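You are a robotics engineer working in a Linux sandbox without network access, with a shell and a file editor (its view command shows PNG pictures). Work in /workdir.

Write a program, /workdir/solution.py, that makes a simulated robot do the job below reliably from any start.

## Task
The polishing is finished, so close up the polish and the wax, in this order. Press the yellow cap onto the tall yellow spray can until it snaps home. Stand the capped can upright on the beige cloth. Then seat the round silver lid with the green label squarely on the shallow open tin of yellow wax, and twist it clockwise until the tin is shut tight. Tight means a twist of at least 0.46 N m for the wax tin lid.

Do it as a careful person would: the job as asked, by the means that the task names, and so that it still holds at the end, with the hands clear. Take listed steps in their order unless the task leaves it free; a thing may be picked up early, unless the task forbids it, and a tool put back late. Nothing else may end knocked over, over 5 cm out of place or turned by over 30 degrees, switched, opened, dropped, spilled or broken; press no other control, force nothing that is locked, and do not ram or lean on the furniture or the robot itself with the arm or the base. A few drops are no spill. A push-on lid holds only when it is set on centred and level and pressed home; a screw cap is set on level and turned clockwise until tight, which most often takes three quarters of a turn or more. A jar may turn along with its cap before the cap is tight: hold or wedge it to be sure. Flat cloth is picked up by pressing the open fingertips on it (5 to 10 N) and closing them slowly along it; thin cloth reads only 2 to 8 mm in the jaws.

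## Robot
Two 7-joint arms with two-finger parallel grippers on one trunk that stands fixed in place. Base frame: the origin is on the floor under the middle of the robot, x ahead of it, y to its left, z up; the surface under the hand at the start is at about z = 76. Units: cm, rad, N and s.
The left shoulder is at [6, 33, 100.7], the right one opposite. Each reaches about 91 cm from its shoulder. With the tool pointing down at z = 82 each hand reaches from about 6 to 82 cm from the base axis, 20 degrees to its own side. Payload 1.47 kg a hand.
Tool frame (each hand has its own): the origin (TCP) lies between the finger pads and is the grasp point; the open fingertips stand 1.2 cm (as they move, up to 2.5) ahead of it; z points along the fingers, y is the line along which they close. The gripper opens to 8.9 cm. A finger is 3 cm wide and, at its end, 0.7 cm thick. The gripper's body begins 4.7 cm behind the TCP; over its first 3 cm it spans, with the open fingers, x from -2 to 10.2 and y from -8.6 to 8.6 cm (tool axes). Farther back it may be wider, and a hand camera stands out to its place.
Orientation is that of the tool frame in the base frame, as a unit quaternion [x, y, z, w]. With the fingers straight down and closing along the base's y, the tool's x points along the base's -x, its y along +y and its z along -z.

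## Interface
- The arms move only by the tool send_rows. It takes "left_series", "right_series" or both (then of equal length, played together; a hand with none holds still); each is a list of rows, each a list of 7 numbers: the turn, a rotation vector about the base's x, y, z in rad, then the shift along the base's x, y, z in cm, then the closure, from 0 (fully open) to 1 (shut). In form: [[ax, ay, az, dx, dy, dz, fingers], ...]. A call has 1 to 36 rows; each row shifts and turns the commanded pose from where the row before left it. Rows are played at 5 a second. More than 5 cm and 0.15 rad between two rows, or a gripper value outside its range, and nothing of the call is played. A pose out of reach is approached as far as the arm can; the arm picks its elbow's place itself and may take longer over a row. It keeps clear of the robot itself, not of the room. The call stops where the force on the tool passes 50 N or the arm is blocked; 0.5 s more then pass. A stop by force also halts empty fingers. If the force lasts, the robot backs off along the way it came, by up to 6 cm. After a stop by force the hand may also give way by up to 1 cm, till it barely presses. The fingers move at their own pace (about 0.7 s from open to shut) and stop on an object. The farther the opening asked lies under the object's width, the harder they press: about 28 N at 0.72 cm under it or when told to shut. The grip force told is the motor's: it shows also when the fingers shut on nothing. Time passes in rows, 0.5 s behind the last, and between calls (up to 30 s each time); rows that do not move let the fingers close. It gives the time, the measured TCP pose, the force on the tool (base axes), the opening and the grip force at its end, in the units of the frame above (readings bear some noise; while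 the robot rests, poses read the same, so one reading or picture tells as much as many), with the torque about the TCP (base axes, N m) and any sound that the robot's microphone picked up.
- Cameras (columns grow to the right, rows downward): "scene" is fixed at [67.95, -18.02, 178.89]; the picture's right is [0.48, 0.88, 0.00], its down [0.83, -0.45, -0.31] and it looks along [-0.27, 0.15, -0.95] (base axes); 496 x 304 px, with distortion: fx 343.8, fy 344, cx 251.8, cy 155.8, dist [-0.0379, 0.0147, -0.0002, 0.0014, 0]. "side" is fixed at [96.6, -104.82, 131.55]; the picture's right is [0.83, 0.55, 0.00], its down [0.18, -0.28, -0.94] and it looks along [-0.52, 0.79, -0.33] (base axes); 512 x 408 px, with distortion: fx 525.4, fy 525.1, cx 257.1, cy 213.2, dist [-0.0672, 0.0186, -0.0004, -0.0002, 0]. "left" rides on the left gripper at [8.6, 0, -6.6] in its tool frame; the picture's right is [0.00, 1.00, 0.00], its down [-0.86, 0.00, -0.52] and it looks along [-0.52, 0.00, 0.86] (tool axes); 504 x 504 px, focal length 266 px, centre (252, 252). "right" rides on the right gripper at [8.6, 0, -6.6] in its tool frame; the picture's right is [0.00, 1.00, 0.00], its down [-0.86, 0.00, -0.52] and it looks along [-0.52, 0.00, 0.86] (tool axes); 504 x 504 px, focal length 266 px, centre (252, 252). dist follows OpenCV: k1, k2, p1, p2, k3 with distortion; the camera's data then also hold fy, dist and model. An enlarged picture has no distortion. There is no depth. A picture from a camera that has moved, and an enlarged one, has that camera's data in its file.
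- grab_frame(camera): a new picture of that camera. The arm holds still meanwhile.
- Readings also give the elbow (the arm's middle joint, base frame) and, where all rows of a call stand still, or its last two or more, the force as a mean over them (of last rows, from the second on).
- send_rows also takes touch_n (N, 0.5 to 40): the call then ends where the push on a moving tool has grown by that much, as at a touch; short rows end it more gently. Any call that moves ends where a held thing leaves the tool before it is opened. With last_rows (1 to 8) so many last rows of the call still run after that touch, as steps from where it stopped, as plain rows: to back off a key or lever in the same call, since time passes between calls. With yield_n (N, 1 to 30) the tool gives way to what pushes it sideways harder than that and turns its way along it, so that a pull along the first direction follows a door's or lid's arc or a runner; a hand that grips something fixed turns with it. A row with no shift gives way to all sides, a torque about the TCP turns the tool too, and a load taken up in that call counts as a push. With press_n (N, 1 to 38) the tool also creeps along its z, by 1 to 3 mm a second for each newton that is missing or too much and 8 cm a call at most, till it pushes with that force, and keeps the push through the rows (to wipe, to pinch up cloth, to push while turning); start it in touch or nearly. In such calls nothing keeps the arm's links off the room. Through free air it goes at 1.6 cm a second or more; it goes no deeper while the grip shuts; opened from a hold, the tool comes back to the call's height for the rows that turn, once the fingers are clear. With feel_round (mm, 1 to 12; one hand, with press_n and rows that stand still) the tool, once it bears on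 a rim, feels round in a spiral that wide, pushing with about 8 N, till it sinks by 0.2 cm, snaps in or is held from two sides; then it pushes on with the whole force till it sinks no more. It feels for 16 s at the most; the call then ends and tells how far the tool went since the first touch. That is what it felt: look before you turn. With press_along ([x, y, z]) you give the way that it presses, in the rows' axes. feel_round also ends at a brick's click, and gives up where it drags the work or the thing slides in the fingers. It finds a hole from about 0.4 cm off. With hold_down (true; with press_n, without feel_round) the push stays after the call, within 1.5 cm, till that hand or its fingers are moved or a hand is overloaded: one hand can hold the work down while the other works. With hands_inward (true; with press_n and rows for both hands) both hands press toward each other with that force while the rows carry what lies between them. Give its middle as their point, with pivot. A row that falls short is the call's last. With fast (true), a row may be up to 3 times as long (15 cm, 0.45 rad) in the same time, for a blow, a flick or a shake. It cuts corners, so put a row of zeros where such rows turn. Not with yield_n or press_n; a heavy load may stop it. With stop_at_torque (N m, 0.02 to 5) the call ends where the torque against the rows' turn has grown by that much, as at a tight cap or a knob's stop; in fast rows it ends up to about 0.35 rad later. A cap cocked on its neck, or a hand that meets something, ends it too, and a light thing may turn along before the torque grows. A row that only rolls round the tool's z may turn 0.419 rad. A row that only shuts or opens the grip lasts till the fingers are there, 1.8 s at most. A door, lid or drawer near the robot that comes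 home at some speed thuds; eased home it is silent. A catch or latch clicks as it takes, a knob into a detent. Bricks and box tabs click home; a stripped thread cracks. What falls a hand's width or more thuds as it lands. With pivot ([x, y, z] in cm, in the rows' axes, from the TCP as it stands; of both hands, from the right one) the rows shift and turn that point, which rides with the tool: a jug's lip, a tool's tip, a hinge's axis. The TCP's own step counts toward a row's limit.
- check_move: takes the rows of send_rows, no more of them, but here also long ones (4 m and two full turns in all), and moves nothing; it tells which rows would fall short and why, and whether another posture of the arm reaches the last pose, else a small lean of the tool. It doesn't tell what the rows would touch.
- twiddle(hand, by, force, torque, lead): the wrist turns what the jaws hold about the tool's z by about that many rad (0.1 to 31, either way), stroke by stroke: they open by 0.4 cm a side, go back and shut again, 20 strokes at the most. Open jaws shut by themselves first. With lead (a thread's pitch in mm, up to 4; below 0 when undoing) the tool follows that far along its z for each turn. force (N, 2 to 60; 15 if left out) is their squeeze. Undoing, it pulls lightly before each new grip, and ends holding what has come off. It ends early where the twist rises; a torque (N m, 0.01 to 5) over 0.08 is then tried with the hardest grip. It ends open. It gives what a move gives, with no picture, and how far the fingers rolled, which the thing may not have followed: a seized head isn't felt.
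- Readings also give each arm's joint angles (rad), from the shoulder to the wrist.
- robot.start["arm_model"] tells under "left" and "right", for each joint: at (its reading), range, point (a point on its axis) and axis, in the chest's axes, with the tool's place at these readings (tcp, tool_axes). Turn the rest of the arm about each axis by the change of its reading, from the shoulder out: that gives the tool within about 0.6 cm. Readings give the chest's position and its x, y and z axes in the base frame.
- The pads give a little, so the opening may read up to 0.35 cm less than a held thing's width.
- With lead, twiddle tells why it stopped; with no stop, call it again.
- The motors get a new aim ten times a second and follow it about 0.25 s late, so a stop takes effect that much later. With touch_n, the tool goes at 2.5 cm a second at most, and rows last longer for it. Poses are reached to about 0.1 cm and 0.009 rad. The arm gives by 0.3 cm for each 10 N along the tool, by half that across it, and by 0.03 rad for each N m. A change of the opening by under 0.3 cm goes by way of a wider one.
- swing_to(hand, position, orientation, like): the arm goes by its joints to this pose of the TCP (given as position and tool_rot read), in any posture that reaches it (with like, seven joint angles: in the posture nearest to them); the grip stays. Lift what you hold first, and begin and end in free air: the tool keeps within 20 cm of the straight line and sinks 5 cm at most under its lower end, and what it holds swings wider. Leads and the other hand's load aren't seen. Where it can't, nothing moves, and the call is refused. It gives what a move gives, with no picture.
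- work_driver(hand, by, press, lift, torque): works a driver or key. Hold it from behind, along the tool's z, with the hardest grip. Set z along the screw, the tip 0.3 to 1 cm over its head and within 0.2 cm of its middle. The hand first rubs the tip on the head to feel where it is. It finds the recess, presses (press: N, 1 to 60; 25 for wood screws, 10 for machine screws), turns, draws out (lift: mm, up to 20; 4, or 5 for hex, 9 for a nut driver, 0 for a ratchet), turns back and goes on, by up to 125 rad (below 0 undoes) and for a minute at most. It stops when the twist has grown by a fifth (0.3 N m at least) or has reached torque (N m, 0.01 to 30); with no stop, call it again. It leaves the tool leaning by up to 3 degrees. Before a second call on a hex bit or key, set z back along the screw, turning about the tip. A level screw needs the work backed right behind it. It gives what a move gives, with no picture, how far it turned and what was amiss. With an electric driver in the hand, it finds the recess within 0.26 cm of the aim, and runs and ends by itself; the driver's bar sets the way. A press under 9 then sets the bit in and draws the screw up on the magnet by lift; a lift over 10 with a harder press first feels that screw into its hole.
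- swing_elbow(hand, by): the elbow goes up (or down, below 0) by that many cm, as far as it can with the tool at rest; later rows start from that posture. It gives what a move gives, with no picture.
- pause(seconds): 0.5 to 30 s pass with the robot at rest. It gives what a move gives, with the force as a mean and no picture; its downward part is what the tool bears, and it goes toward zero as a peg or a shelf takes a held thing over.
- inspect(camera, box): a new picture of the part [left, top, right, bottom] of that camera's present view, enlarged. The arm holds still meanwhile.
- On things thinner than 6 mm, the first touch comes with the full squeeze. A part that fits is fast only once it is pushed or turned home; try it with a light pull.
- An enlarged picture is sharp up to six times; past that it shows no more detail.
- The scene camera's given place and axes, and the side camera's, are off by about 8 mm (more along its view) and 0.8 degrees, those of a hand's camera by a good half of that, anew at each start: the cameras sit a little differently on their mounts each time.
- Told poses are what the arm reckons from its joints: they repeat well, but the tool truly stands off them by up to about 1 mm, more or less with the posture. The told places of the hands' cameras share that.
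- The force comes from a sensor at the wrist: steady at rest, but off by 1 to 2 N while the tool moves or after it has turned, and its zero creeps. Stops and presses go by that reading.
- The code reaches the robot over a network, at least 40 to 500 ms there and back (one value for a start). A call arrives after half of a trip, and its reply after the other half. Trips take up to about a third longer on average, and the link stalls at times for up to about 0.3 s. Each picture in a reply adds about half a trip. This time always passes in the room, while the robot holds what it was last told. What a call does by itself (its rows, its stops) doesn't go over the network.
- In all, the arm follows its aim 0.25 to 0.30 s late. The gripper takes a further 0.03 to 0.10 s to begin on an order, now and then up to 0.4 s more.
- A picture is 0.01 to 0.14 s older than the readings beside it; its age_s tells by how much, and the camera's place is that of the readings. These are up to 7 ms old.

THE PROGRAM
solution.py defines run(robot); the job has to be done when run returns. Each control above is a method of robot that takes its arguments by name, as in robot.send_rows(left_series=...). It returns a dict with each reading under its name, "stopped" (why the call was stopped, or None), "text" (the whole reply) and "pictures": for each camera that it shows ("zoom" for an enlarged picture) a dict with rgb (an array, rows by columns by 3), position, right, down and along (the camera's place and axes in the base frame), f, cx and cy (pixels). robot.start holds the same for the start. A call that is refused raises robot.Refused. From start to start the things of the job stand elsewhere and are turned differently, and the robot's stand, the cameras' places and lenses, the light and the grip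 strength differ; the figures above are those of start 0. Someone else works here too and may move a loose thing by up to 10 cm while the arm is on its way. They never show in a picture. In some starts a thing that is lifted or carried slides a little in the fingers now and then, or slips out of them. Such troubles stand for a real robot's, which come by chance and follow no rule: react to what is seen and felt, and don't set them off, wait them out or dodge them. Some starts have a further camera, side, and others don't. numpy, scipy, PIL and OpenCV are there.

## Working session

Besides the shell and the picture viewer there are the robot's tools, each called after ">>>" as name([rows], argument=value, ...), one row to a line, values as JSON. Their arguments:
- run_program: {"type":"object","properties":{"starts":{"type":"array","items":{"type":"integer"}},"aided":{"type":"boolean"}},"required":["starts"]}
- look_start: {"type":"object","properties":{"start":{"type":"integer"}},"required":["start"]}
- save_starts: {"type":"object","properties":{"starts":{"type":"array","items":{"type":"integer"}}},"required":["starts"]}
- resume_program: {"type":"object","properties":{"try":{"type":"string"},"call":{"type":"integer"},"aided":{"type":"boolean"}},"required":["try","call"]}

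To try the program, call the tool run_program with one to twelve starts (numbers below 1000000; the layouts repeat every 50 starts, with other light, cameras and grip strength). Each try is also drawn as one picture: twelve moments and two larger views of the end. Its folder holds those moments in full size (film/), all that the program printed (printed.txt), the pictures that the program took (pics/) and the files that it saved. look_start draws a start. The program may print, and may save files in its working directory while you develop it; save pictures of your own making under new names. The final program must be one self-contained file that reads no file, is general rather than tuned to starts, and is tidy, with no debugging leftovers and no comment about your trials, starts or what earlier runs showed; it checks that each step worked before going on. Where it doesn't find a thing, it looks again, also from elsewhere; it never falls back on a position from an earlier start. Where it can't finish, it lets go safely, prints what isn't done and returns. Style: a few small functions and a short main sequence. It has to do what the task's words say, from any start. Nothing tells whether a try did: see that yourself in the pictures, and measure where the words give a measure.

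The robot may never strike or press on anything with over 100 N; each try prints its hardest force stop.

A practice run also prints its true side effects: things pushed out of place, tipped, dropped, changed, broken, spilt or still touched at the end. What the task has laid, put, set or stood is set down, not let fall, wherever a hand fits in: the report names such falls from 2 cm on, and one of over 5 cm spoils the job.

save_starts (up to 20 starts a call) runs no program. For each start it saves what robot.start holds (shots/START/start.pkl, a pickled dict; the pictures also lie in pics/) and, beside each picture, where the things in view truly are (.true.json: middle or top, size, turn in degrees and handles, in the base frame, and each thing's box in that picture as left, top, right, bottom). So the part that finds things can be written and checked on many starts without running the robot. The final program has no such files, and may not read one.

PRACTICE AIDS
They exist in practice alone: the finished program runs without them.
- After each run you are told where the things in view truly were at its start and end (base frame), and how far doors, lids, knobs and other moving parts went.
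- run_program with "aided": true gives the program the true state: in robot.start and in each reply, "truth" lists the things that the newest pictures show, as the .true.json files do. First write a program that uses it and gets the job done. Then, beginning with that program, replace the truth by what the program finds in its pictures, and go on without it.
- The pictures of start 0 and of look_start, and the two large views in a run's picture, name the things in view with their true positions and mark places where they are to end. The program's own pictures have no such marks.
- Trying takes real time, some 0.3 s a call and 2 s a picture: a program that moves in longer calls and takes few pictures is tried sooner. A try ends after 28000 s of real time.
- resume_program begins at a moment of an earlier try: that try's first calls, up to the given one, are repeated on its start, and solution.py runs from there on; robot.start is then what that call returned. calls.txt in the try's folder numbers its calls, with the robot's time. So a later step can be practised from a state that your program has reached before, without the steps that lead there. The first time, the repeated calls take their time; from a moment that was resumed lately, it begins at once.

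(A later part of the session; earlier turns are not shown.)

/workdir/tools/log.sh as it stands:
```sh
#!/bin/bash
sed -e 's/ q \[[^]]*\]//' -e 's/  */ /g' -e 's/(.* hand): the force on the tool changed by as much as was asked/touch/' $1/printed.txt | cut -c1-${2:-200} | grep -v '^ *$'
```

>>> run_program(starts=[0,2,3,5,6,7,8,9,10,11], aided=true)

```text
start 0: the program ran to its end; ended at 207 s after 123 calls; force stops 0; side effects: none; picture: runs/010_start0/film.png
truly, at the start (base frame, cm): furniture polish can middle [41.1, 25.5, 85.7], turned 59.0 degrees; polishing cloth middle [61.6, -32.0, 76.8], its own corners [[55.5, -19.0, 76.1], [63.4, -34.1, 76.1], [65.8, -44.9, 76.1], [75.4, -30.9, 76.1]], 70% lying open; wax tin middle [42.7, -7.7, 77.1], turned 123.0 degrees; wax tin lid middle [45.0, 3.0, 83.5], turned -90.0 degrees; lid middle [41.0, -25.0, 78.6], turned -90.0 degrees; maple test block middle [45.0, 3.0, 79.5], turned -90.0 degrees; cross screwdriver middle [59.5, -3.0, 77.5], turned -86.0 degrees
truly, at the end (base frame, cm): furniture polish can middle [65.7, -34.5, 85.9], turned 58.0 degrees; polishing cloth middle [61.5, -31.9, 76.6], its own corners [[55.7, -18.8, 76.1], [62.9, -34.2, 76.1], [65.9, -44.9, 76.1], [75.4, -30.8, 76.3]], 71% lying open; wax tin middle [43.2, -7.7, 77.1], turned 123.0 degrees; maple test block middle [45.0, 3.0, 79.5], turned -90.0 degrees; wax tin lid middle [43.2, -7.7, 78.2], turned -156.0 degrees; cross screwdriver middle [59.5, -3.0, 77.5], turned -86.0 degrees; spare pickup middle [65.5, 2.0, 76.8], turned -90.0 degrees; lid middle [66.0, -34.6, 95.1], turned -90.0 degrees; penlight battery middle [69.0, -11.5, 78.5], turned -90.0 degrees; bench brush middle [61.8, 21.9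, 78.3], turned -90.0 degrees; pencil middle [69.5, 20.5, 76.4], turned -81.0 degrees; red test probe middle [77.5, -5.5, 76.5], turned -90.0 degrees; black test probe middle [77.5, 9.5, 76.5], turned -90.0 degrees
truly, parts that move: first tuning key turns from 0 (shut) to 360 (open) degrees: 0 at the start, 0 to 0 on the way, 0 at the end; second tuning key turns from 0 (shut) to 360 (open) degrees: 0 at the start, 0 to 0 on the way, 0 at the end; third tuning key turns from 0 (shut) to 360 (open) degrees: 0 at the start, 0 to 0 on the way, 0 at the end; fourth tuning key turns from 0 (shut) to 360 (open) degrees: -0 at the start, -0 to -0 on the way, -0 at the end; fifth tuning key turns from 0 (shut) to 360 (open) degrees: 0 at the start, 0 to 0 on the way, 0 at the end

start 2: the program ran to its end; ended at 187 s after 123 calls; force stops 1, the hardest at 63 N; side effects: none; picture: runs/010_start2/film.png
truly, at the start (base frame, cm): furniture polish can middle [30.5, 28.6, 85.7], turned 83.0 degrees; polishing cloth middle [56.6, -27.0, 76.8], its own corners [[50.6, -14.0, 76.1], [58.4, -29.1, 76.1], [60.9, -39.9, 76.1], [70.4, -25.9, 76.1]], 70% lying open; wax tin middle [45.8, -8.4, 77.1], turned 94.0 degrees; wax tin lid middle [40.0, 8.0, 83.5], turned -90.0 degrees; guitar neck middle [58.9, -50.7, 78.7], turned -90.0 degrees; guitar end jack plug middle [70.0, -22.9, 76.7], turned 179.0 degrees; maple test block middle [40.0, 8.0, 79.5], turned -90.0 degrees; lid middle [36.0, -20.0, 78.6], turned -90.0 degrees; amp end jack plug middle [77.0, -23.0, 76.7], turned 178.0 degrees; penlight battery middle [64.0, -6.5, 78.5], turned -90.0 degrees; first tuning key middle [78.6, -55.4, 79.6], turned to 0.0 degrees (shut 0.0, open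 360.0); cross screwdriver middle [54.5, 2.0, 77.5], turned -86.0 degrees
truly, at the end (base frame, cm): furniture polish can middle [30.6, 28.1, 85.7], turned 82.0 degrees; polishing cloth middle [56.4, -26.8, 76.5], its own corners [[50.8, -13.6, 76.1], [57.5, -29.2, 76.1], [62.7, -40.1, 76.1], [70.5, -25.0, 76.1]], 75% lying open; wax tin middle [46.3, -8.5, 77.1], turned 90.0 degrees; wax tin lid middle [46.3, -8.5, 78.1], turned 89.0 degrees; maple test block middle [40.0, 8.0, 79.5], turned -90.0 degrees; cross screwdriver middle [54.5, 2.0, 77.5], turned -86.0 degrees; penlight battery middle [64.0, -6.5, 78.5], turned -90.0 degrees; spare pickup middle [60.5, 7.0, 76.8], turned -90.0 degrees; lid middle [60.1, -26.5, 79.0], turned -95.0 degrees; red test probe middle [72.5, -0.5, 76.5], turned -90.0 degrees; guitar end jack plug middle [70.0, -22.9, 76.7], turned 179.0 degrees; black test probe middle [72.5, 14.5, 76.5], turned -90.0 degrees; bench brush middle [56.8, 26.9, 78.3], turned -90.0 degrees; pencil middle [64.5, 25.5, 76.4], turned -81.0 degrees; amp end jack plug middle [77.0, -23.0, 76.7], turned 178.0 degrees
truly, parts that move: first tuning key turns from 0 (shut) to 360 (open) degrees: 0 at the start, 0 to 0 on the way, 0 at the end; second tuning key turns from 0 (shut) to 360 (open) degrees: 0 at the start, 0 to 0 on the way, 0 at the end; third tuning key turns from 0 (shut) to 360 (open) degrees: 0 at the start, 0 to 0 on the way, 0 at the end; fourth tuning key turns from 0 (shut) to 360 (open) degrees: -0 at the start, -0 to -0 on the way, -0 at the end

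start 3: the program ran to its end; ended at 199 s after 123 calls; force stops 0; side effects: none; picture: runs/010_start3/film.png
truly, at the start (base frame, cm): furniture polish can middle [46.1, 43.3, 85.7], turned 76.0 degrees; polishing cloth middle [61.6, -22.0, 76.8], its own corners [[55.5, -9.0, 76.1], [63.4, -24.1, 76.1], [65.9, -34.9, 76.1], [75.4, -20.9, 76.1]], 70% lying open; wax tin middle [35.9, 1.3, 77.1], turned -46.0 degrees; wax tin lid middle [45.0, 13.0, 83.5], turned -90.0 degrees; lid middle [41.0, -15.0, 78.6], turned -90.0 degrees; maple test block middle [45.0, 13.0, 79.5], turned -90.0 degrees; cross screwdriver middle [59.5, 7.0, 77.5], turned -86.0 degrees; penlight battery middle [69.0, -1.5, 78.5], turned -90.0 degrees; spare pickup middle [65.5, 12.0, 76.8], turned -90.0 degrees
truly, at the end (base frame, cm): furniture polish can middle [66.5, -21.0, 85.8], turned 76.0 degrees; polishing cloth middle [61.4, -21.8, 76.5], its own corners [[55.8, -8.5, 76.1], [62.4, -24.2, 76.1], [67.8, -35.0, 76.1], [75.5, -19.9, 76.1]], 76% lying open; wax tin middle [36.3, 1.4, 77.1], turned -52.0 degrees; maple test block middle [45.0, 13.0, 79.5], turned -90.0 degrees; wax tin lid middle [36.3, 1.4, 78.1], turned 86.0 degrees; cross screwdriver middle [59.5, 7.0, 77.5], turned -86.0 degrees; lid middle [66.5, -21.0, 95.0], turned -91.0 degrees; spare pickup middle [65.5, 12.0, 76.8], turned -90.0 degrees; penlight battery middle [69.0, -1.5, 78.5], turned -90.0 degrees; bench brush middle [61.8, 31.9, 78.3], turned -90.0 degrees
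truly, parts that move: first tuning key turns from 0 (shut) to 360 (open) degrees: 0 at the start, 0 to 0 on the way, 0 at the end; second tuning key turns from 0 (shut) to 360 (open) degrees: 0 at the start, 0 to 0 on the way, 0 at the end; third tuning key turns from 0 (shut) to 360 (open) degrees: 0 at the start, 0 to 0 on the way, 0 at the end

start 5: the program ran to its end; ended at 174 s after 123 calls; force stops 0; side effects: none; picture: runs/010_start5/film.png
truly, at the start (base frame, cm): furniture polish can middle [43.7, 41.3, 85.7], turned -37.0 degrees; polishing cloth middle [61.6, -27.0, 76.8], its own corners [[55.5, -14.0, 76.1], [63.4, -29.1, 76.1], [65.8, -39.9, 76.1], [75.4, -25.9, 76.1]], 70% lying open; wax tin middle [51.2, -1.7, 77.1], turned -87.0 degrees; wax tin lid middle [45.0, 8.0, 83.5], turned -90.0 degrees; lid middle [41.0, -20.0, 78.6], turned -90.0 degrees; maple test block middle [45.0, 8.0, 79.5], turned -90.0 degrees; cross screwdriver middle [59.5, 2.0, 77.5], turned -86.0 degrees; penlight battery middle [69.0, -6.5, 78.5], turned -90.0 degrees
truly, at the end (base frame, cm): furniture polish can middle [36.0, 20.0, 85.7], turned -37.0 degrees; polishing cloth middle [61.4, -26.8, 76.5], its own corners [[55.8, -13.6, 76.1], [62.5, -29.2, 76.1], [67.4, -40.1, 76.1], [75.5, -25.1, 76.1]], 75% lying open; wax tin middle [51.7, -1.6, 77.1], turned -89.0 degrees; maple test block middle [45.0, 8.0, 79.5], turned -90.0 degrees; wax tin lid middle [51.7, -1.6, 78.2], turned -164.0 degrees; cross screwdriver middle [59.5, 2.0, 77.5], turned -86.0 degrees; spare pickup middle [65.5, 7.0, 76.8], turned -90.0 degrees; penlight battery middle [69.0, -6.5, 78.5], turned -90.0 degrees; lid middle [65.4, -26.6, 79.1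], turned -95.0 degrees; bench brush middle [61.8, 26.9, 78.3], turned -90.0 degrees; pencil middle [69.5, 25.5, 76.4], turned -81.0 degrees; red test probe middle [77.5, -0.5, 76.5], turned -90.0 degrees; black test probe middle [77.5, 14.5, 76.5], turned -90.0 degrees; guitar end jack plug middle [75.0, -23.0, 76.7], turned 179.0 degrees; amp end jack plug middle [82.0, -23.0, 76.7], turned 178.0 degrees
truly, parts that move: first tuning key turns from 0 (shut) to 360 (open) degrees: 0 at the start, 0 to 0 on the way, 0 at the end; second tuning key turns from 0 (shut) to 360 (open) degrees: 0 at the start, 0 to 0 on the way, 0 at the end; third tuning key turns from 0 (shut) to 360 (open) degrees: 0 at the start, 0 to 0 on the way, 0 at the end; fourth tuning key turns from 0 (shut) to 360 (open) degrees: -0 at the start, -0 to -0 on the way, -0 at the end

start 6: the program ran to its end; ended at 177 s after 123 calls; force stops 0; side effects: none; picture: runs/010_start6/film.png
truly, at the start (base frame, cm): furniture polish can middle [38.7, 38.1, 85.7], turned -30.0 degrees; polishing cloth middle [56.6, -22.0, 76.8], its own corners [[50.6, -9.0, 76.1], [58.4, -24.1, 76.1], [60.9, -34.9, 76.1], [70.4, -20.9, 76.1]], 70% lying open; wax tin middle [44.6, 2.1, 77.1], turned -89.0 degrees; wax tin lid middle [40.0, 13.0, 83.5], turned -90.0 degrees; lid middle [36.0, -15.0, 78.6], turned -90.0 degrees; maple test block middle [40.0, 13.0, 79.5], turned -90.0 degrees
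truly, at the end (base frame, cm): furniture polish can middle [61.1, -22.3, 85.9], turned -30.0 degrees; polishing cloth middle [56.6, -22.0, 76.7], its own corners [[50.2, -9.1, 76.1], [58.1, -24.1, 76.1], [60.9, -34.9, 76.1], [70.4, -20.8, 76.3]], 70% lying open; wax tin middle [45.0, 2.2, 77.1], turned -90.0 degrees; maple test block middle [40.0, 13.0, 79.5], turned -90.0 degrees; wax tin lid middle [45.0, 2.2, 78.2], turned -152.0 degrees; cross screwdriver middle [54.5, 7.0, 77.5], turned -86.0 degrees; lid middle [61.4, -22.2, 95.1], turned -91.0 degrees; spare pickup middle [60.5, 12.0, 76.8], turned -90.0 degrees; penlight battery middle [64.0, -1.5, 78.5], turned -90.0 degrees; bench brush middle [56.8, 31.9, 78.3], turned -90.0 degrees; red test probe middle [72.5, 4.5, 76.5], turned -90.0 degrees; pencil middle [64.5, 30.5, 76.4], turned -81.0 degrees; black test probe middle [72.5, 19.5, 76.5], turned -90.0 degrees; guitar end jack plug middle [70.0, -17.9, 76.7], turned 179.0 degrees
truly, parts that move: first tuning key turns from 0 (shut) to 360 (open) degrees: 0 at the start, 0 to 0 on the way, 0 at the end; second tuning key turns from 0 (shut) to 360 (open) degrees: 0 at the start, 0 to 0 on the way, 0 at the end; third tuning key turns from 0 (shut) to 360 (open) degrees: 0 at the start, 0 to 0 on the way, 0 at the end

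start 7: the program crashed; ended at 193 s after 106 calls; force stops 0; side effects: none; picture: runs/010_start7/film.png
truly, at the start (base frame, cm): furniture polish can middle [47.5, 41.3, 85.7], turned 20.0 degrees; polishing cloth middle [66.6, -27.0, 76.8], its own corners [[60.5, -14.0, 76.1], [68.4, -29.1, 76.1], [70.8, -39.9, 76.1], [80.4, -25.9, 76.1]], 70% lying open; wax tin middle [43.6, -10.1, 77.1], turned 37.0 degrees; wax tin lid middle [50.0, 8.0, 83.5], turned -90.0 degrees; lid middle [46.0, -20.0, 78.6], turned -90.0 degrees; maple test block middle [50.0, 8.0, 79.5], turned -90.0 degrees
truly, at the end (base frame, cm): furniture polish can middle [68.7, -24.2, 85.8], turned 20.0 degrees; polishing cloth middle [66.8, -27.0, 76.5], its own corners [[60.7, -13.9, 76.1], [67.8, -29.3, 76.1], [73.5, -40.2, 76.1], [80.8, -24.8, 76.1]], 76% lying open; wax tin middle [43.9, -10.0, 77.1], turned 22.0 degrees; lid middle [68.8, -24.2, 95.0], turned -91.0 degrees; wax tin lid middle [43.9, -10.0, 78.2], turned 121.0 degrees; maple test block middle [50.0, 8.0, 79.5], turned -90.0 degrees; cross screwdriver middle [64.5, 2.0, 77.5], turned -86.0 degrees; penlight battery middle [74.0, -6.5, 78.5], turned -90.0 degrees; guitar end jack plug middle [80.0, -23.0, 76.7], turned 179.0 degrees; spare pickup middle [70.5, 7.0, 76.8], turned -90.0 degrees; bench brush middle [66.8, 26.9, 78.3], turned -90.0 degrees
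truly, parts that move: first tuning key turns from 0 (shut) to 360 (open) degrees: 0 at the start, 0 to 0 on the way, 0 at the end; second tuning key turns from 0 (shut) to 360 (open) degrees: 0 at the start, 0 to 0 on the way, 0 at the end; third tuning key turns from 0 (shut) to 360 (open) degrees: 0 at the start, 0 to 0 on the way, 0 at the end
 row 17 (right hand): the force on the tool changed by as much as was asked
   look held lid on tin tin [43.6, -10.1, 77.1] 0 lid [43.7, -10.0, 78.7] 0
r 171.1 [ 43.69 -10.02  78.94  -1.     0.01  -0.01] f [-1.6 -0.8  7.4] tz 0.02 w 8.57 27.5 q [ 0.04  0.26  0.5   2.34 -0.21  0.6  -1.45]
r 177.3 [43.91 -9.94 78.39 -3.6   0.01 -0.  ] f [0.3 1.1 7.6] tz 0.07 w 8.57 27.4 q [ 0.44  0.24  0.1   2.35 -0.06  0.55  1.05]
r 179.0 [43.9  -9.95 78.4  -3.6   0.01 -0.  ] f [0.  0.7 0. ] tz 0.0 w 8.89 0.0 q [ 0.44  0.24  0.1   2.35 -0.06  0.55  1.05]
r 181.2 [ 43.69 -10.07  89.58  -3.6    0.    -0.  ] f [-0.1  0.6 -0.2] tz 0.0 w 8.89 0.0 q [ 0.43 -0.01  0.12  2.27  0.    0.88  1.01]
   look lid on tin tin [43.9, -10.0, 77.1] 0 lid [43.9, -10.0, 78.2] 0
r 183.9 [ 43.69 -10.05  89.55  -3.6    0.    -0.  ] f [ 0.2  0.9 -0.1] tz 0.01 w 0.0 22.6 q [ 0.43 -0.01  0.12  2.27  0.    0.88  1.01]
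l 185.8 [ 32.04  44.99 108.04   0.79  -0.     0.01] f [-0.5  0.1 -0.3] tz 0.01 w 0.0 22.7 q [-1.91 -1.2   0.71  2.21  0.7   1.93  2.62]
r 187.4 [ 43.64 -10.06 101.06  -3.6    0.    -0.  ] f [ 0.2  0.6 -0.2] tz 0.01 w 0.0 22.5 q [ 0.42 -0.13  0.12  2.05  0.02  1.21  0.99]
r 189.7 [ 46.8  -18.03 101.83  -4.37  -0.34   0.  ] f [0.5 0.8 0.2] tz 0.05 w 0.0 22.2 q [ 0.24 -0.11 -0.06  2.04  0.34  1.29  1.3 ]
l 192.2 [ 33.9   35.39 106.72   1.66  -0.07   0.01] f [-1.4  0.2 -0.4] tz 0.03 w 0.0 22.8 q [-2.52 -1.86  0.31  2.11  0.9   2.69  3.06] left hand out of reach, approached as far as the arm can: row 7 (row 7: the arm would meet the robot's body; short by 1.1 cm and 0.087 rad)
Traceback (most recent call last):
  File "solution.py", line 156, in run
    try: job(robot)
         ~~~^^^^^^^
  File "solution.py", line 136, in job
    both(np.linspace((0.35, 99, 9), (0.35, 84, 9), 6)); both(np.linspace((0.35, 84, 9), (0.35, 84, 3.7), 4))
    ~~~~^^^^^^^^^^^^^^^^^^^^^^^^^^^^^^^^^^^^^^^^^^^^^^
  File "solution.py", line 129, in both
    rep = robot.send_rows(**{H.name + '_series': H.rows([tip(H, *p) for p in path]) for H in (R, L)}, **kw)
Refused: row 1 steps farther than a row can; nothing moved

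start 8: the program ran to its end; ended at 205 s after 123 calls; force stops 0; side effects: none; picture: runs/010_start8/film.png
truly, at the start (base frame, cm): furniture polish can middle [47.6, 34.7, 85.7], turned 156.0 degrees; polishing cloth middle [56.6, -27.0, 76.8], its own corners [[50.5, -14.0, 76.1], [58.4, -29.1, 76.1], [60.8, -39.9, 76.1], [70.4, -25.9, 76.1]], 70% lying open; wax tin middle [36.5, -1.8, 77.1], turned -105.0 degrees; wax tin lid middle [40.0, 8.0, 83.5], turned -90.0 degrees; lid middle [36.0, -20.0, 78.6], turned -90.0 degrees; penlight battery middle [64.0, -6.5, 78.5], turned -90.0 degrees; cross screwdriver middle [54.5, 2.0, 77.5], turned -86.0 degrees; maple test block middle [40.0, 8.0, 79.5], turned -90.0 degrees; spare pickup middle [60.5, 7.0, 76.8], turned -90.0 degrees
truly, at the end (base frame, cm): furniture polish can middle [61.8, -26.1, 85.8], turned 155.0 degrees; polishing cloth middle [56.3, -26.7, 76.5], its own corners [[50.8, -13.5, 76.1], [57.3, -29.2, 76.1], [62.6, -40.0, 76.1], [70.4, -24.9, 76.1]], 75% lying open; wax tin middle [36.9, -1.9, 77.1], turned -106.0 degrees; maple test block middle [40.0, 8.0, 79.5], turned -90.0 degrees; wax tin lid middle [36.9, -1.9, 78.2], turned -157.0 degrees; cross screwdriver middle [54.5, 2.0, 77.5], turned -86.0 degrees; lid middle [61.8, -26.1, 95.0], turned -90.0 degrees; spare pickup middle [60.5, 7.0, 76.8], turned -90.0 degrees; penlight battery middle [64.0, -6.5, 78.5], turned -90.0 degrees; bench brush middle [56.8, 26.9, 78.3], turned -90.0 degrees; pencil middle [64.5, 25.5, 76.4], turned -81.0 degrees; red test probe middle [72.5, -0.5, 76.5], turned -90.0 degrees; black test probe middle [72.5, 14.5, 76.5], turned -90.0 degrees
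truly, parts that move: first tuning key turns from 0 (shut) to 360 (open) degrees: 0 at the start, 0 to 0 on the way, 0 at the end; third tuning key turns from 0 (shut) to 360 (open) degrees: 0 at the start, 0 to 0 on the way, 0 at the end; fourth tuning key turns from 0 (shut) to 360 (open) degrees: -0 at the start, -0 to -0 on the way, -0 at the end; fifth tuning key turns from 0 (shut) to 360 (open) degrees: 0 at the start, 0 to 0 on the way, 0 at the end; second tuning key turns from 0 (shut) to 360 (open) degrees: 0 at the start, 0 to 0 on the way, 0 at the end

start 9: the program ran to its end; ended at 166 s after 123 calls; force stops 0; side effects: none; picture: runs/010_start9/film.png
truly, at the start (base frame, cm): furniture polish can middle [36.8, 26.5, 85.7], turned -36.0 degrees; polishing cloth middle [61.6, -27.0, 76.8], its own corners [[55.5, -14.0, 76.1], [63.4, -29.1, 76.1], [65.8, -39.9, 76.1], [75.4, -25.9, 76.1]], 70% lying open; wax tin middle [37.0, -6.8, 77.1], turned -14.0 degrees; wax tin lid middle [45.0, 8.0, 83.5], turned -90.0 degrees; lid middle [41.0, -20.0, 78.6], turned -90.0 degrees; maple test block middle [45.0, 8.0, 79.5], turned -90.0 degrees
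truly, at the end (base frame, cm): furniture polish can middle [63.8, -24.3, 85.8], turned -36.0 degrees; polishing cloth middle [61.9, -27.0, 76.5], its own corners [[55.7, -13.9, 76.1], [63.0, -29.3, 76.1], [68.7, -40.2, 76.1], [76.0, -24.8, 76.1]], 76% lying open; wax tin middle [37.4, -6.8, 77.1], turned -19.0 degrees; maple test block middle [45.0, 8.0, 79.5], turned -90.0 degrees; wax tin lid middle [37.4, -6.8, 78.1], turned 93.0 degrees; lid middle [63.8, -24.2, 95.0], turned -91.0 degrees; cross screwdriver middle [59.5, 2.0, 77.5], turned -86.0 degrees; spare pickup middle [65.5, 7.0, 76.8], turned -90.0 degrees; penlight battery middle [69.0, -6.5, 78.5], turned -90.0 degrees; bench brush middle [61.8, 26.9, 78.3], turned -90.0 degrees
truly, parts that move: first tuning key turns from 0 (shut) to 360 (open) degrees: 0 at the start, 0 to 0 on the way, 0 at the end

start 10: the program ran to its end; ended at 207 s after 123 calls; force stops 0; side effects: none; picture: runs/010_start10/film.png
truly, at the start (base frame, cm): furniture polish can middle [55.3, 21.8, 85.7], turned 171.0 degrees; polishing cloth middle [61.6, -32.0, 76.8], its own corners [[55.5, -19.0, 76.1], [63.4, -34.1, 76.1], [65.8, -44.9, 76.1], [75.4, -30.9, 76.1]], 70% lying open; wax tin middle [34.4, -4.3, 77.1], turned 2.0 degrees; wax tin lid middle [45.0, 3.0, 83.5], turned -90.0 degrees; maple test block middle [45.0, 3.0, 79.5], turned -90.0 degrees; lid middle [41.0, -25.0, 78.6], turned -90.0 degrees
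truly, at the end (base frame, cm): furniture polish can middle [65.7, -32.0, 85.9], turned 171.0 degrees; polishing cloth middle [61.6, -31.9, 76.7], its own corners [[55.6, -18.9, 76.1], [63.1, -34.1, 76.1], [65.9, -44.9, 76.1], [75.3, -30.8, 76.3]], 69% lying open; wax tin middle [35.1, -4.2, 77.1], turned -8.0 degrees; maple test block middle [45.0, 3.0, 79.5], turned -90.0 degrees; wax tin lid middle [35.1, -4.2, 78.1], turned 88.0 degrees; cross screwdriver middle [59.5, -3.0, 77.5], turned -86.0 degrees; spare pickup middle [65.5, 2.0, 76.8], turned -90.0 degrees; lid middle [65.7, -31.9, 95.1], turned -90.0 degrees; bench brush middle [61.8, 21.9, 78.3], turned -90.0 degrees; penlight battery middle [69.0, -11.5, 78.5], turned -90.0 degrees; pencil middle [69.5, 20.5, 76.4], turned -81.0 degrees
truly, parts that move: first tuning key turns from 0 (shut) to 360 (open) degrees: 0 at the start, 0 to 0 on the way, 0 at the end; second tuning key turns from 0 (shut) to 360 (open) degrees: 0 at the start, 0 to 0 on the way, 0 at the end; third tuning key turns from 0 (shut) to 360 (open) degrees: 0 at the start, 0 to 0 on the way, 0 at the end; fourth tuning key turns from 0 (shut) to 360 (open) degrees: -0 at the start, -0 to -0 on the way, -0 at the end; fifth tuning key turns from 0 (shut) to 360 (open) degrees: 0 at the start, 0 to 0 on the way, 0 at the end

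start 11: the program ran to its end; ended at 50 s after 44 calls; force stops 0; side effects: none; picture: runs/010_start11/film.png
truly, at the start (base frame, cm): furniture polish can middle [33.7, 15.3, 85.7], turned -138.0 degrees; polishing cloth middle [61.6, -22.0, 76.8], its own corners [[55.5, -9.0, 76.1], [63.4, -24.1, 76.1], [65.9, -34.9, 76.1], [75.4, -20.9, 76.1]], 70% lying open; wax tin middle [35.6, -3.2, 77.1], turned -109.0 degrees; wax tin lid middle [45.0, 13.0, 83.5], turned -90.0 degrees; maple test block middle [45.0, 13.0, 79.5], turned -90.0 degrees; lid middle [41.0, -15.0, 78.6], turned -90.0 degrees; cross screwdriver middle [59.5, 7.0, 77.5], turned -86.0 degrees; spare pickup middle [65.5, 12.0, 76.8], turned -90.0 degrees; bench brush middle [61.8, 31.9, 78.3], turned -90.0 degrees
truly, at the end (base frame, cm): furniture polish can middle [33.7, 15.3, 85.7], turned -138.0 degrees; polishing cloth middle [61.6, -22.0, 76.8], its own corners [[55.5, -9.0, 76.1], [63.4, -24.1, 76.1], [65.9, -34.9, 76.1], [75.4, -20.9, 76.1]], 70% lying open; wax tin middle [35.6, -3.2, 77.1], turned -109.0 degrees; lid middle [37.2, 4.9, 78.9], turned 167.0 degrees; wax tin lid middle [45.0, 13.0, 83.5], turned -90.0 degrees; maple test block middle [45.0, 13.0, 79.5], turned -90.0 degrees; cross screwdriver middle [59.5, 7.0, 77.5], turned -86.0 degrees; penlight battery middle [69.0, -1.5, 78.5], turned -90.0 degrees; spare pickup middle [65.5, 12.0, 76.8], turned -90.0 degrees; bench brush middle [61.8, 31.9, 78.3], turned -90.0 degrees
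```

```bash
cd /workdir; for D in runs/010_*; do echo $D; tools/log.sh $D | grep -E "heard|reach|left the tool|limit|blocked|LOST|DONE|CLOTH|on cloth" | cut -c1-220; done
```

```text
runs/010_start0
r 104.1 [36.14 20.13 95.08 -1. 0.01 0. ] f [-2.3 -4.6 21.1] tz 0.03 w 5.61 27.8 heard: snap
CLOTH [ 4. -2.]
 look capped can cap on cloth can [65.7, -34.5, 85.9] 2 cloth [61.5, -31.9, 76.6] None cap [66.0, -34.6, 95.1] 2
DONE 0 0.10297999999999988
runs/010_start10
r 102.4 [44.25 14.17 95.08 -1. -0. 0.01] f [-2.2 -5.4 22.3] tz 0.02 w 5.6 27.8 heard: snap
CLOTH [4. 0.]
 look capped can cap on cloth can [65.7, -32.0, 85.9] 0 cloth [61.6, -31.9, 76.7] None cap [65.7, -31.9, 95.1] 0
DONE 0 0.6280899999999999
runs/010_start11
r 46.9 [ 38.46 -4.49 100.08 -1. -0. 0. ] f [-0.2 1.3 -0.2] tz -0.01 w 0.0 18.4 heard: thud stopped in row 7 (right hand): the held thing left the tool
LOST
runs/010_start2
l 32.3 [31.03 22.44 96.99 0.5 -0.03 -0.01] f [-1.1 0.6 2.6] tz 0.02 w 1.8 21.1 stops so far: 1, the hardest at 63 N stopped in row 2 (left hand): the force on the tool passed its limit at 63 N (the re
r 91.1 [30.59 28.3 94.47 -1. 0.01 0.01] f [-1.9 -4.6 20.5] tz 0.03 w 5.6 21.0 heard: snap stops so far: 1, the hardest at 63 N
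r 92.6 [30.58 28.15 95.75 -1. -0.01 -0. ] f [ 0.1 0.2 -0.1] tz -0.01 w 5.6 20.6 heard: pop stops so far: 1, the hardest at 63 N
CLOTH [4. 0.]
r 110.1 [ 60.68 -26.83 92.49 -1. -0. 0. ] f [ 0.3 -0.1 0. ] tz -0.01 w 8.88 0.0 heard: thud stops so far: 1, the hardest at 63 N
 look capped can cap on cloth can [30.6, 28.1, 85.7] 0 cloth [56.4, -26.8, 76.5] None cap [60.1, -26.5, 79.0] 5
DONE 0 0.7193899999999995
runs/010_start3
r 99.4 [36.15 20.14 94.45 -1. 0.01 0. ] f [-3.7 -3.9 22.3] tz 0.01 w 5.6 27.2 heard: snap
CLOTH [5. 1.]
 look capped can cap on cloth can [66.5, -21.0, 85.8] 0 cloth [61.4, -21.8, 76.5] None cap [66.5, -21.0, 95.0] 0
DONE 0 0.6933099999999998
runs/010_start5
CLOTH [4. 0.]
r 103.2 [ 65.68 -27. 92.57 -1.01 -0. -0. ] f [-0.1 0. -0.1] tz 0.0 w 8.88 0.0 heard: thud
 look capped can cap on cloth can [36.0, 20.0, 85.7] 0 cloth [61.4, -26.8, 76.5] None cap [65.4, -26.6, 79.1] 9
DONE 0 -0.0038299999999999446
runs/010_start6
r 87.6 [29.89 23.19 94.63 -1. 0.01 0.01] f [-0.8 -4.1 18.5] tz 0.04 w 5.6 28.4 heard: snap
CLOTH [4. 0.]
 look capped can cap on cloth can [61.1, -22.3, 85.9] 2 cloth [56.6, -22.0, 76.7] None cap [61.4, -22.2, 95.1] 2
DONE 0 0.048939999999999866
runs/010_start7
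l 13.7 [ 40.83 25.55 110.82 1.05 0. -0. ] f [-1.6 -0.1 0.2] tz 0.06 w 8.89 0.1 left hand out of reach, approached as far as the arm can: row 8 (row 8: the arm would meet the robot's body; short by 0.4
l 15.8 [ 40.83 25.55 110.84 1.05 0. 0. ] f [-1.7 -0.3 0.1] tz 0.05 w 8.89 0.1 left hand out of reach, approached as far as the arm can: row 1 (row 1: the arm would meet the robot's body; short by 2.6 
r 111.9 [40.03 17.18 95.23 -1. -0. 0.01] f [-2.8 -5. 22. ] tz 0.02 w 5.62 27.9 heard: snap
CLOTH [2. 3.]
 look capped can cap on cloth can [68.7, -24.2, 85.8] 0 cloth [66.8, -27.0, 76.5] None cap [68.8, -24.2, 95.0] 0
l 192.2 [ 33.9 35.39 106.72 1.66 -0.07 0.01] f [-1.4 0.2 -0.4] tz 0.03 w 0.0 22.8 left hand out of reach, approached as far as the arm can: row 7 (row 7: the arm would meet the robot's body; short by 
runs/010_start8
r 102.2 [36.1 20.13 95.22 -1. 0. -0. ] f [-3.9 -4.6 21.6] tz 0.01 w 5.6 27.8 heard: snap
CLOTH [5. 1.]
 look capped can cap on cloth can [61.8, -26.1, 85.8] 0 cloth [56.3, -26.7, 76.5] None cap [61.8, -26.1, 95.0] 0
DONE 0 0.062239999999999976
runs/010_start9
r 79.9 [36.09 20.21 95. -1. 0.01 0.01] f [-1.3 -4.4 21.8] tz 0.03 w 5.61 28.1 heard: snap
CLOTH [2. 3.]
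 look capped can cap on cloth can [63.8, -24.3, 85.8] 0 cloth [61.9, -27.0, 76.5] None cap [63.8, -24.2, 95.0] 0
DONE 0 0.6416099999999998
```

```bash
cd /workdir && for s in 2 5 6 3 11; do echo "== $s"; tools/log.sh runs/010_start$s 170 | grep -E "look (held|can|cap|lost|at lid)|limit|left the" | sed 's/look //' | uniq | cut -c1-150; done; tools/log.sh runs/010_start2 330 | sed -n 18,30p; python3 - <<'E'
import pickle,glob
for i in range(20):
    s=pickle.load(open(f'shots/{i}/start.pkl','rb')); print(i,s['left_joint angles'][:3],s['left_joint angles'][6],s['right_joint angles'][:3],s['right_joint angles'][6], end=' | ')
E
```

```text
== 2
 can can [30.5, 28.6, 85.7] 0
 held can can [30.5, 28.6, 85.8] 0
 held can can [30.2, 25.6, 86.1] 18
 can can [30.6, 28.2, 85.7] 0
 cap cap [36.0, -20.0, 78.6] 0
 held cap cap [36.0, -20.0, 78.7] 1
 held cap cap [36.1, -20.0, 99.9] 1
 held cap over can can [30.6, 28.2, 85.7] 0 cap [30.6, 28.3, 99.9] 1
 held cap over can can [30.6, 28.2, 85.7] 0 cap [30.6, 28.2, 99.9] 1
 held capped can cap can [30.6, 28.2, 85.8] 0 cap [30.6, 28.3, 95.0] 0
 held capped can cap can [30.6, 28.1, 85.7] 0 cap [30.6, 28.1, 96.2] 1
 held capped can over cloth can [30.6, 28.1, 85.7] 0 cloth [56.6, -27.0, 76.8] None cap [60.7, -26.9, 105.5] 0
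 capped can cap on cloth can [30.6, 28.1, 85.7] 0 cloth [56.4, -26.8, 76.5] None cap [60.1, -26.5, 79.0] 5
 at lid lid [40.0, 8.0, 83.5] 0
 held lid lid [40.0, 8.0, 83.6] 0
 held lid over tin tin [45.8, -8.4, 77.1] 0 lid [45.8, -8.4, 86.8] 0
 held lid over tin tin [45.8, -8.4, 77.1] 0 lid [45.7, -8.4, 82.9] 0
 held lid on tin tin [45.9, -8.4, 77.1] 0 lid [45.9, -8.4, 78.7] 0
== 5
 can can [43.7, 41.3, 85.7] 0
 held can can [43.7, 41.3, 85.8] 0
 held can can [36.0, 20.0, 90.3] 0
 can can [36.0, 20.0, 85.7] 0
 cap cap [41.0, -20.0, 78.6] 0
 held cap cap [41.0, -20.0, 78.6] 0
 held cap cap [41.0, -20.0, 100.1] 0
 held cap over can can [36.0, 20.0, 85.7] 0 cap [35.9, 19.9, 100.5] 0
 held cap over can can [36.0, 20.0, 85.7] 0 cap [36.1, 20.0, 100.5] 0
 held capped can cap can [36.1, 20.1, 85.8] 0 cap [36.1, 20.2, 95.1] 1
 held capped can cap can [36.0, 20.0, 85.7] 0 cap [36.1, 20.0, 96.4] 1
 held capped can over cloth can [36.0, 20.0, 85.7] 0 cloth [61.6, -27.0, 76.8] None cap [65.7, -27.1, 106.3] 0
 capped can cap on cloth can [36.0, 20.0, 85.7] 0 cloth [61.4, -26.8, 76.5] None cap [65.4, -26.6, 79.1] 9
 at lid lid [45.0, 8.0, 83.5] 0
 held lid lid [45.0, 8.0, 83.6] 0
 held lid over tin tin [51.2, -1.7, 77.1] 0 lid [51.1, -1.8, 86.9] 0
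 held lid over tin tin [51.2, -1.7, 77.1] 0 lid [51.2, -1.7, 83.0] 0
 held lid on tin tin [51.2, -1.6, 77.1] 0 lid [51.2, -1.6, 78.3] 0
== 6
 can can [38.7, 38.1, 85.7] 0
 held can can [38.7, 38.2, 85.8] 0
 held can can [29.9, 23.1, 90.2] 0
 can can [29.9, 23.0, 85.7] 0
 cap cap [36.0, -15.0, 78.6] 0
 held cap cap [36.1, -15.0, 78.7] 0
 held cap cap [36.0, -14.9, 99.9] 0
 held cap over can can [29.9, 23.0, 85.7] 0 cap [30.1, 23.1, 99.8] 0
 held cap over can can [29.9, 23.0, 85.7] 0 cap [29.8, 23.0, 99.9] 0
 held capped can cap can [29.9, 23.1, 85.8] 0 cap [29.9, 23.1, 95.0] 0
 held capped can cap can [29.8, 22.8, 87.2] 1 cap [29.8, 22.9, 96.4] 1
 held capped can over cloth can [60.7, -22.3, 96.3] 1 cloth [56.6, -22.0, 76.8] None cap [60.7, -22.2, 105.6] 1
 capped can cap on cloth can [61.1, -22.3, 85.9] 2 cloth [56.6, -22.0, 76.7] None cap [61.4, -22.2, 95.1] 2
 at lid lid [40.0, 13.0, 83.5] 0
 held lid lid [40.0, 13.0, 83.6] 0
 held lid over tin tin [44.6, 2.1, 77.1] 0 lid [44.7, 2.1, 86.9] 0
 held lid over tin tin [44.6, 2.1, 77.1] 0 lid [44.6, 2.1, 82.9] 0
 held lid on tin tin [44.6, 2.1, 77.1] 0 lid [44.5, 2.2, 78.5] 4
== 3
 can can [46.1, 43.3, 85.7] 0
 held can can [46.1, 43.3, 85.8] 0
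 held can can [35.9, 20.1, 90.3] 0
 can can [36.0, 20.1, 85.7] 0
 cap cap [41.0, -15.0, 78.6] 0
 held cap cap [40.9, -15.0, 78.6] 0
 held cap cap [41.0, -15.0, 99.9] 0
 held cap over can can [36.0, 20.1, 85.7] 0 cap [35.9, 20.1, 100.2] 0
 held cap over can can [36.0, 20.1, 85.7] 0 cap [36.0, 20.2, 100.2] 0
 held capped can cap can [36.1, 20.2, 85.8] 0 cap [36.1, 20.2, 95.0] 0
 held capped can cap can [36.0, 20.0, 87.3] 1 cap [36.0, 20.1, 96.5] 1
 held capped can over cloth can [66.4, -21.0, 96.2] 0 cloth [61.6, -22.0, 76.8] None cap [66.5, -21.0, 105.4] 0
 capped can cap on cloth can [66.5, -21.0, 85.8] 0 cloth [61.4, -21.8, 76.5] None cap [66.5, -21.0, 95.0] 0
 at lid lid [45.0, 13.0, 83.5] 0
 held lid lid [45.0, 13.0, 83.6] 0
 held lid over tin tin [35.9, 1.3, 77.1] 0 lid [35.8, 1.2, 86.8] 0
 held lid over tin tin [35.9, 1.3, 77.1] 0 lid [35.9, 1.3, 82.8] 0
 held lid on tin tin [35.9, 1.4, 77.1] 0 lid [35.9, 1.4, 78.3] 0
== 11
 can can [33.7, 15.3, 85.7] 0
 cap cap [41.0, -15.0, 78.6] 0
 held cap cap [41.0, -15.0, 78.6] 0
 held cap cap [41.0, -15.0, 99.9] 0
r 46.9 [ 38.46 -4.49 100.08 -1. -0. 0. ] f [-0.2 1.3 -0.2] tz -0.01 w 0.0 18.4 heard: thud stopped in row 7 (right hand): the held thing left the tool
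 held cap over can can [33.7, 15.3, 85.7] 0 cap [37.2, 4.9, 78.9] 90
 lost can cap lid tin can [33.7, 15.3, 85.7] 0 tin [35.6, -3.2, 77.1] 0 cap [37.2, 4.9, 78.9] 90 lid [45.0, 13.0, 83.5] 0
 look can can [30.5, 28.6, 85.7] 0
l 25.6 [30.54 28.57 91.76 0.5 0. -0. ] f [-0.1 0. 0.2] tz 0.0 w 8.88 0.1
l 27.4 [30.51 28.59 91.76 0.5 0. -0. ] f [-0.5 0.3 0.2] tz 0.0 w 5.68 20.6
 look held can can [30.5, 28.6, 85.8] 0
l 29.5 [30.61 28.55 96.67 0.5 -0.01 -0. ] f [-1.3 1.2 7. ] tz 0.0 w 1.59 20.2
l 30.8 [30.23 22.89 96.95 0.5 -0.01 0.01] f [-0.1 0.7 17.9] tz 0.07 w 1.76 21.5
 look held can can [30.2, 25.6, 86.1] 18
l 32.3 [31.03 22.44 96.99 0.5 -0.03 -0.01] f [-1.1 0.6 2.6] tz 0.02 w 1.8 21.1 stops so far: 1, the hardest at 63 N stopped in row 2 (left hand): the force on the tool passed its limit at 63 N (the readings are from after the stop)
l 33.5 [31.09 22.39 96.99 0.5 -0.03 -0.01] f [-0.3 0.4 1.1] tz 0.01 w 1.8 21.0 stops so far: 1, the hardest at 63 N stopped in row 3 touch
l 35.0 [30.96 22.4 96.98 0.51 -0.03 -0.01] f [ 0.1 0.1 -0.1] tz 0.0 w 8.84 0.0 stops so far: 1, the hardest at 63 N
l 36.3 [ 30.95 22.41 102.01 0.5 -0.03 -0.01] f [ 0.3 -0.1 0.1] tz -0.01 w 8.84 0.0 stops so far: 1, the hardest at 63 N
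 look can can [30.6, 28.2, 85.7] 0
l 39.2 [ 31.99 44.94 107.98 0.8 0. -0. ] f [-0.2 0.1 0.4] tz 0.0 w 8.84 0.0 stops so far: 1, the hardest at 63 N
0 [0.92, -0.269, -0.244] -2.461 [1.187, -0.553, -0.482] -2.374 | 1 [1.244, -0.738, -0.646] -2.48 [0.817, -0.234, -0.154] -2.475 | 2 [0.848, -0.321, -0.211] -2.503 [1.892, -0.651, -1.391] -2.67 | 3 [1.34, -0.672, -0.679] -2.457 [0.414, 0.079, 0.229] -2.498 | 4 [1.29, -0.567, -0.517] -2.347 [1.073, -0.417, -0.387] -2.431 | 5 [1.285, -0.691, -0.492] -2.332 [0.864, -0.276, -0.194] -2.461 | 6 [1.189, -0.604, -0.447] -2.396 [0.764, -0.278, 0.063] -2.318 | 7 [-0.717, -0.234, -0.12] 2.306 [0.803, -0.234, -0.145] -2.484 | 8 [1.175, -0.695, -0.445] -2.381 [0.216, 0.059, 0.309] -2.62 | 9 [1.173, -0.414, -0.45] -2.409 [0.916, -0.293, -0.25] -2.468 | 10 [0.852, -0.323, -0.206] -2.487 [1.005, -0.396, -0.337] -2.457 | 11 [1.096, -0.527, -0.429] -2.409 [1.0, -0.363, -0.332] -2.473 | 12 [0.817, -0.405, -0.204] -2.508 [1.171, -0.515, -0.454] -2.398 | 13 [1.103, -0.408, -0.41] -2.414 [1.23, -0.428, -0.485] -2.4 | 14 [0.927, -0.497, -0.311] -2.478 [0.771, -0.232, -0.101] -2.468 | 15 [1.084, -0.34, -0.387] -2.449 [1.002, -0.321, -0.328] -2.468 | 16 [1.3, -0.588, -0.539] -2.327 [1.059, -0.384, -0.374] -2.449 | 17 [1.091, -0.443, -0.4] -2.431 [1.227, -0.494, -0.478] -2.395 | 18 [1.314, -0.539, -0.522] -2.354 [0.991, -0.501, -0.351] -2.454 | 19 [1.162, -0.389, -0.445] -2.409 [1.126, -0.714, -0.421] -2.4 | 
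```

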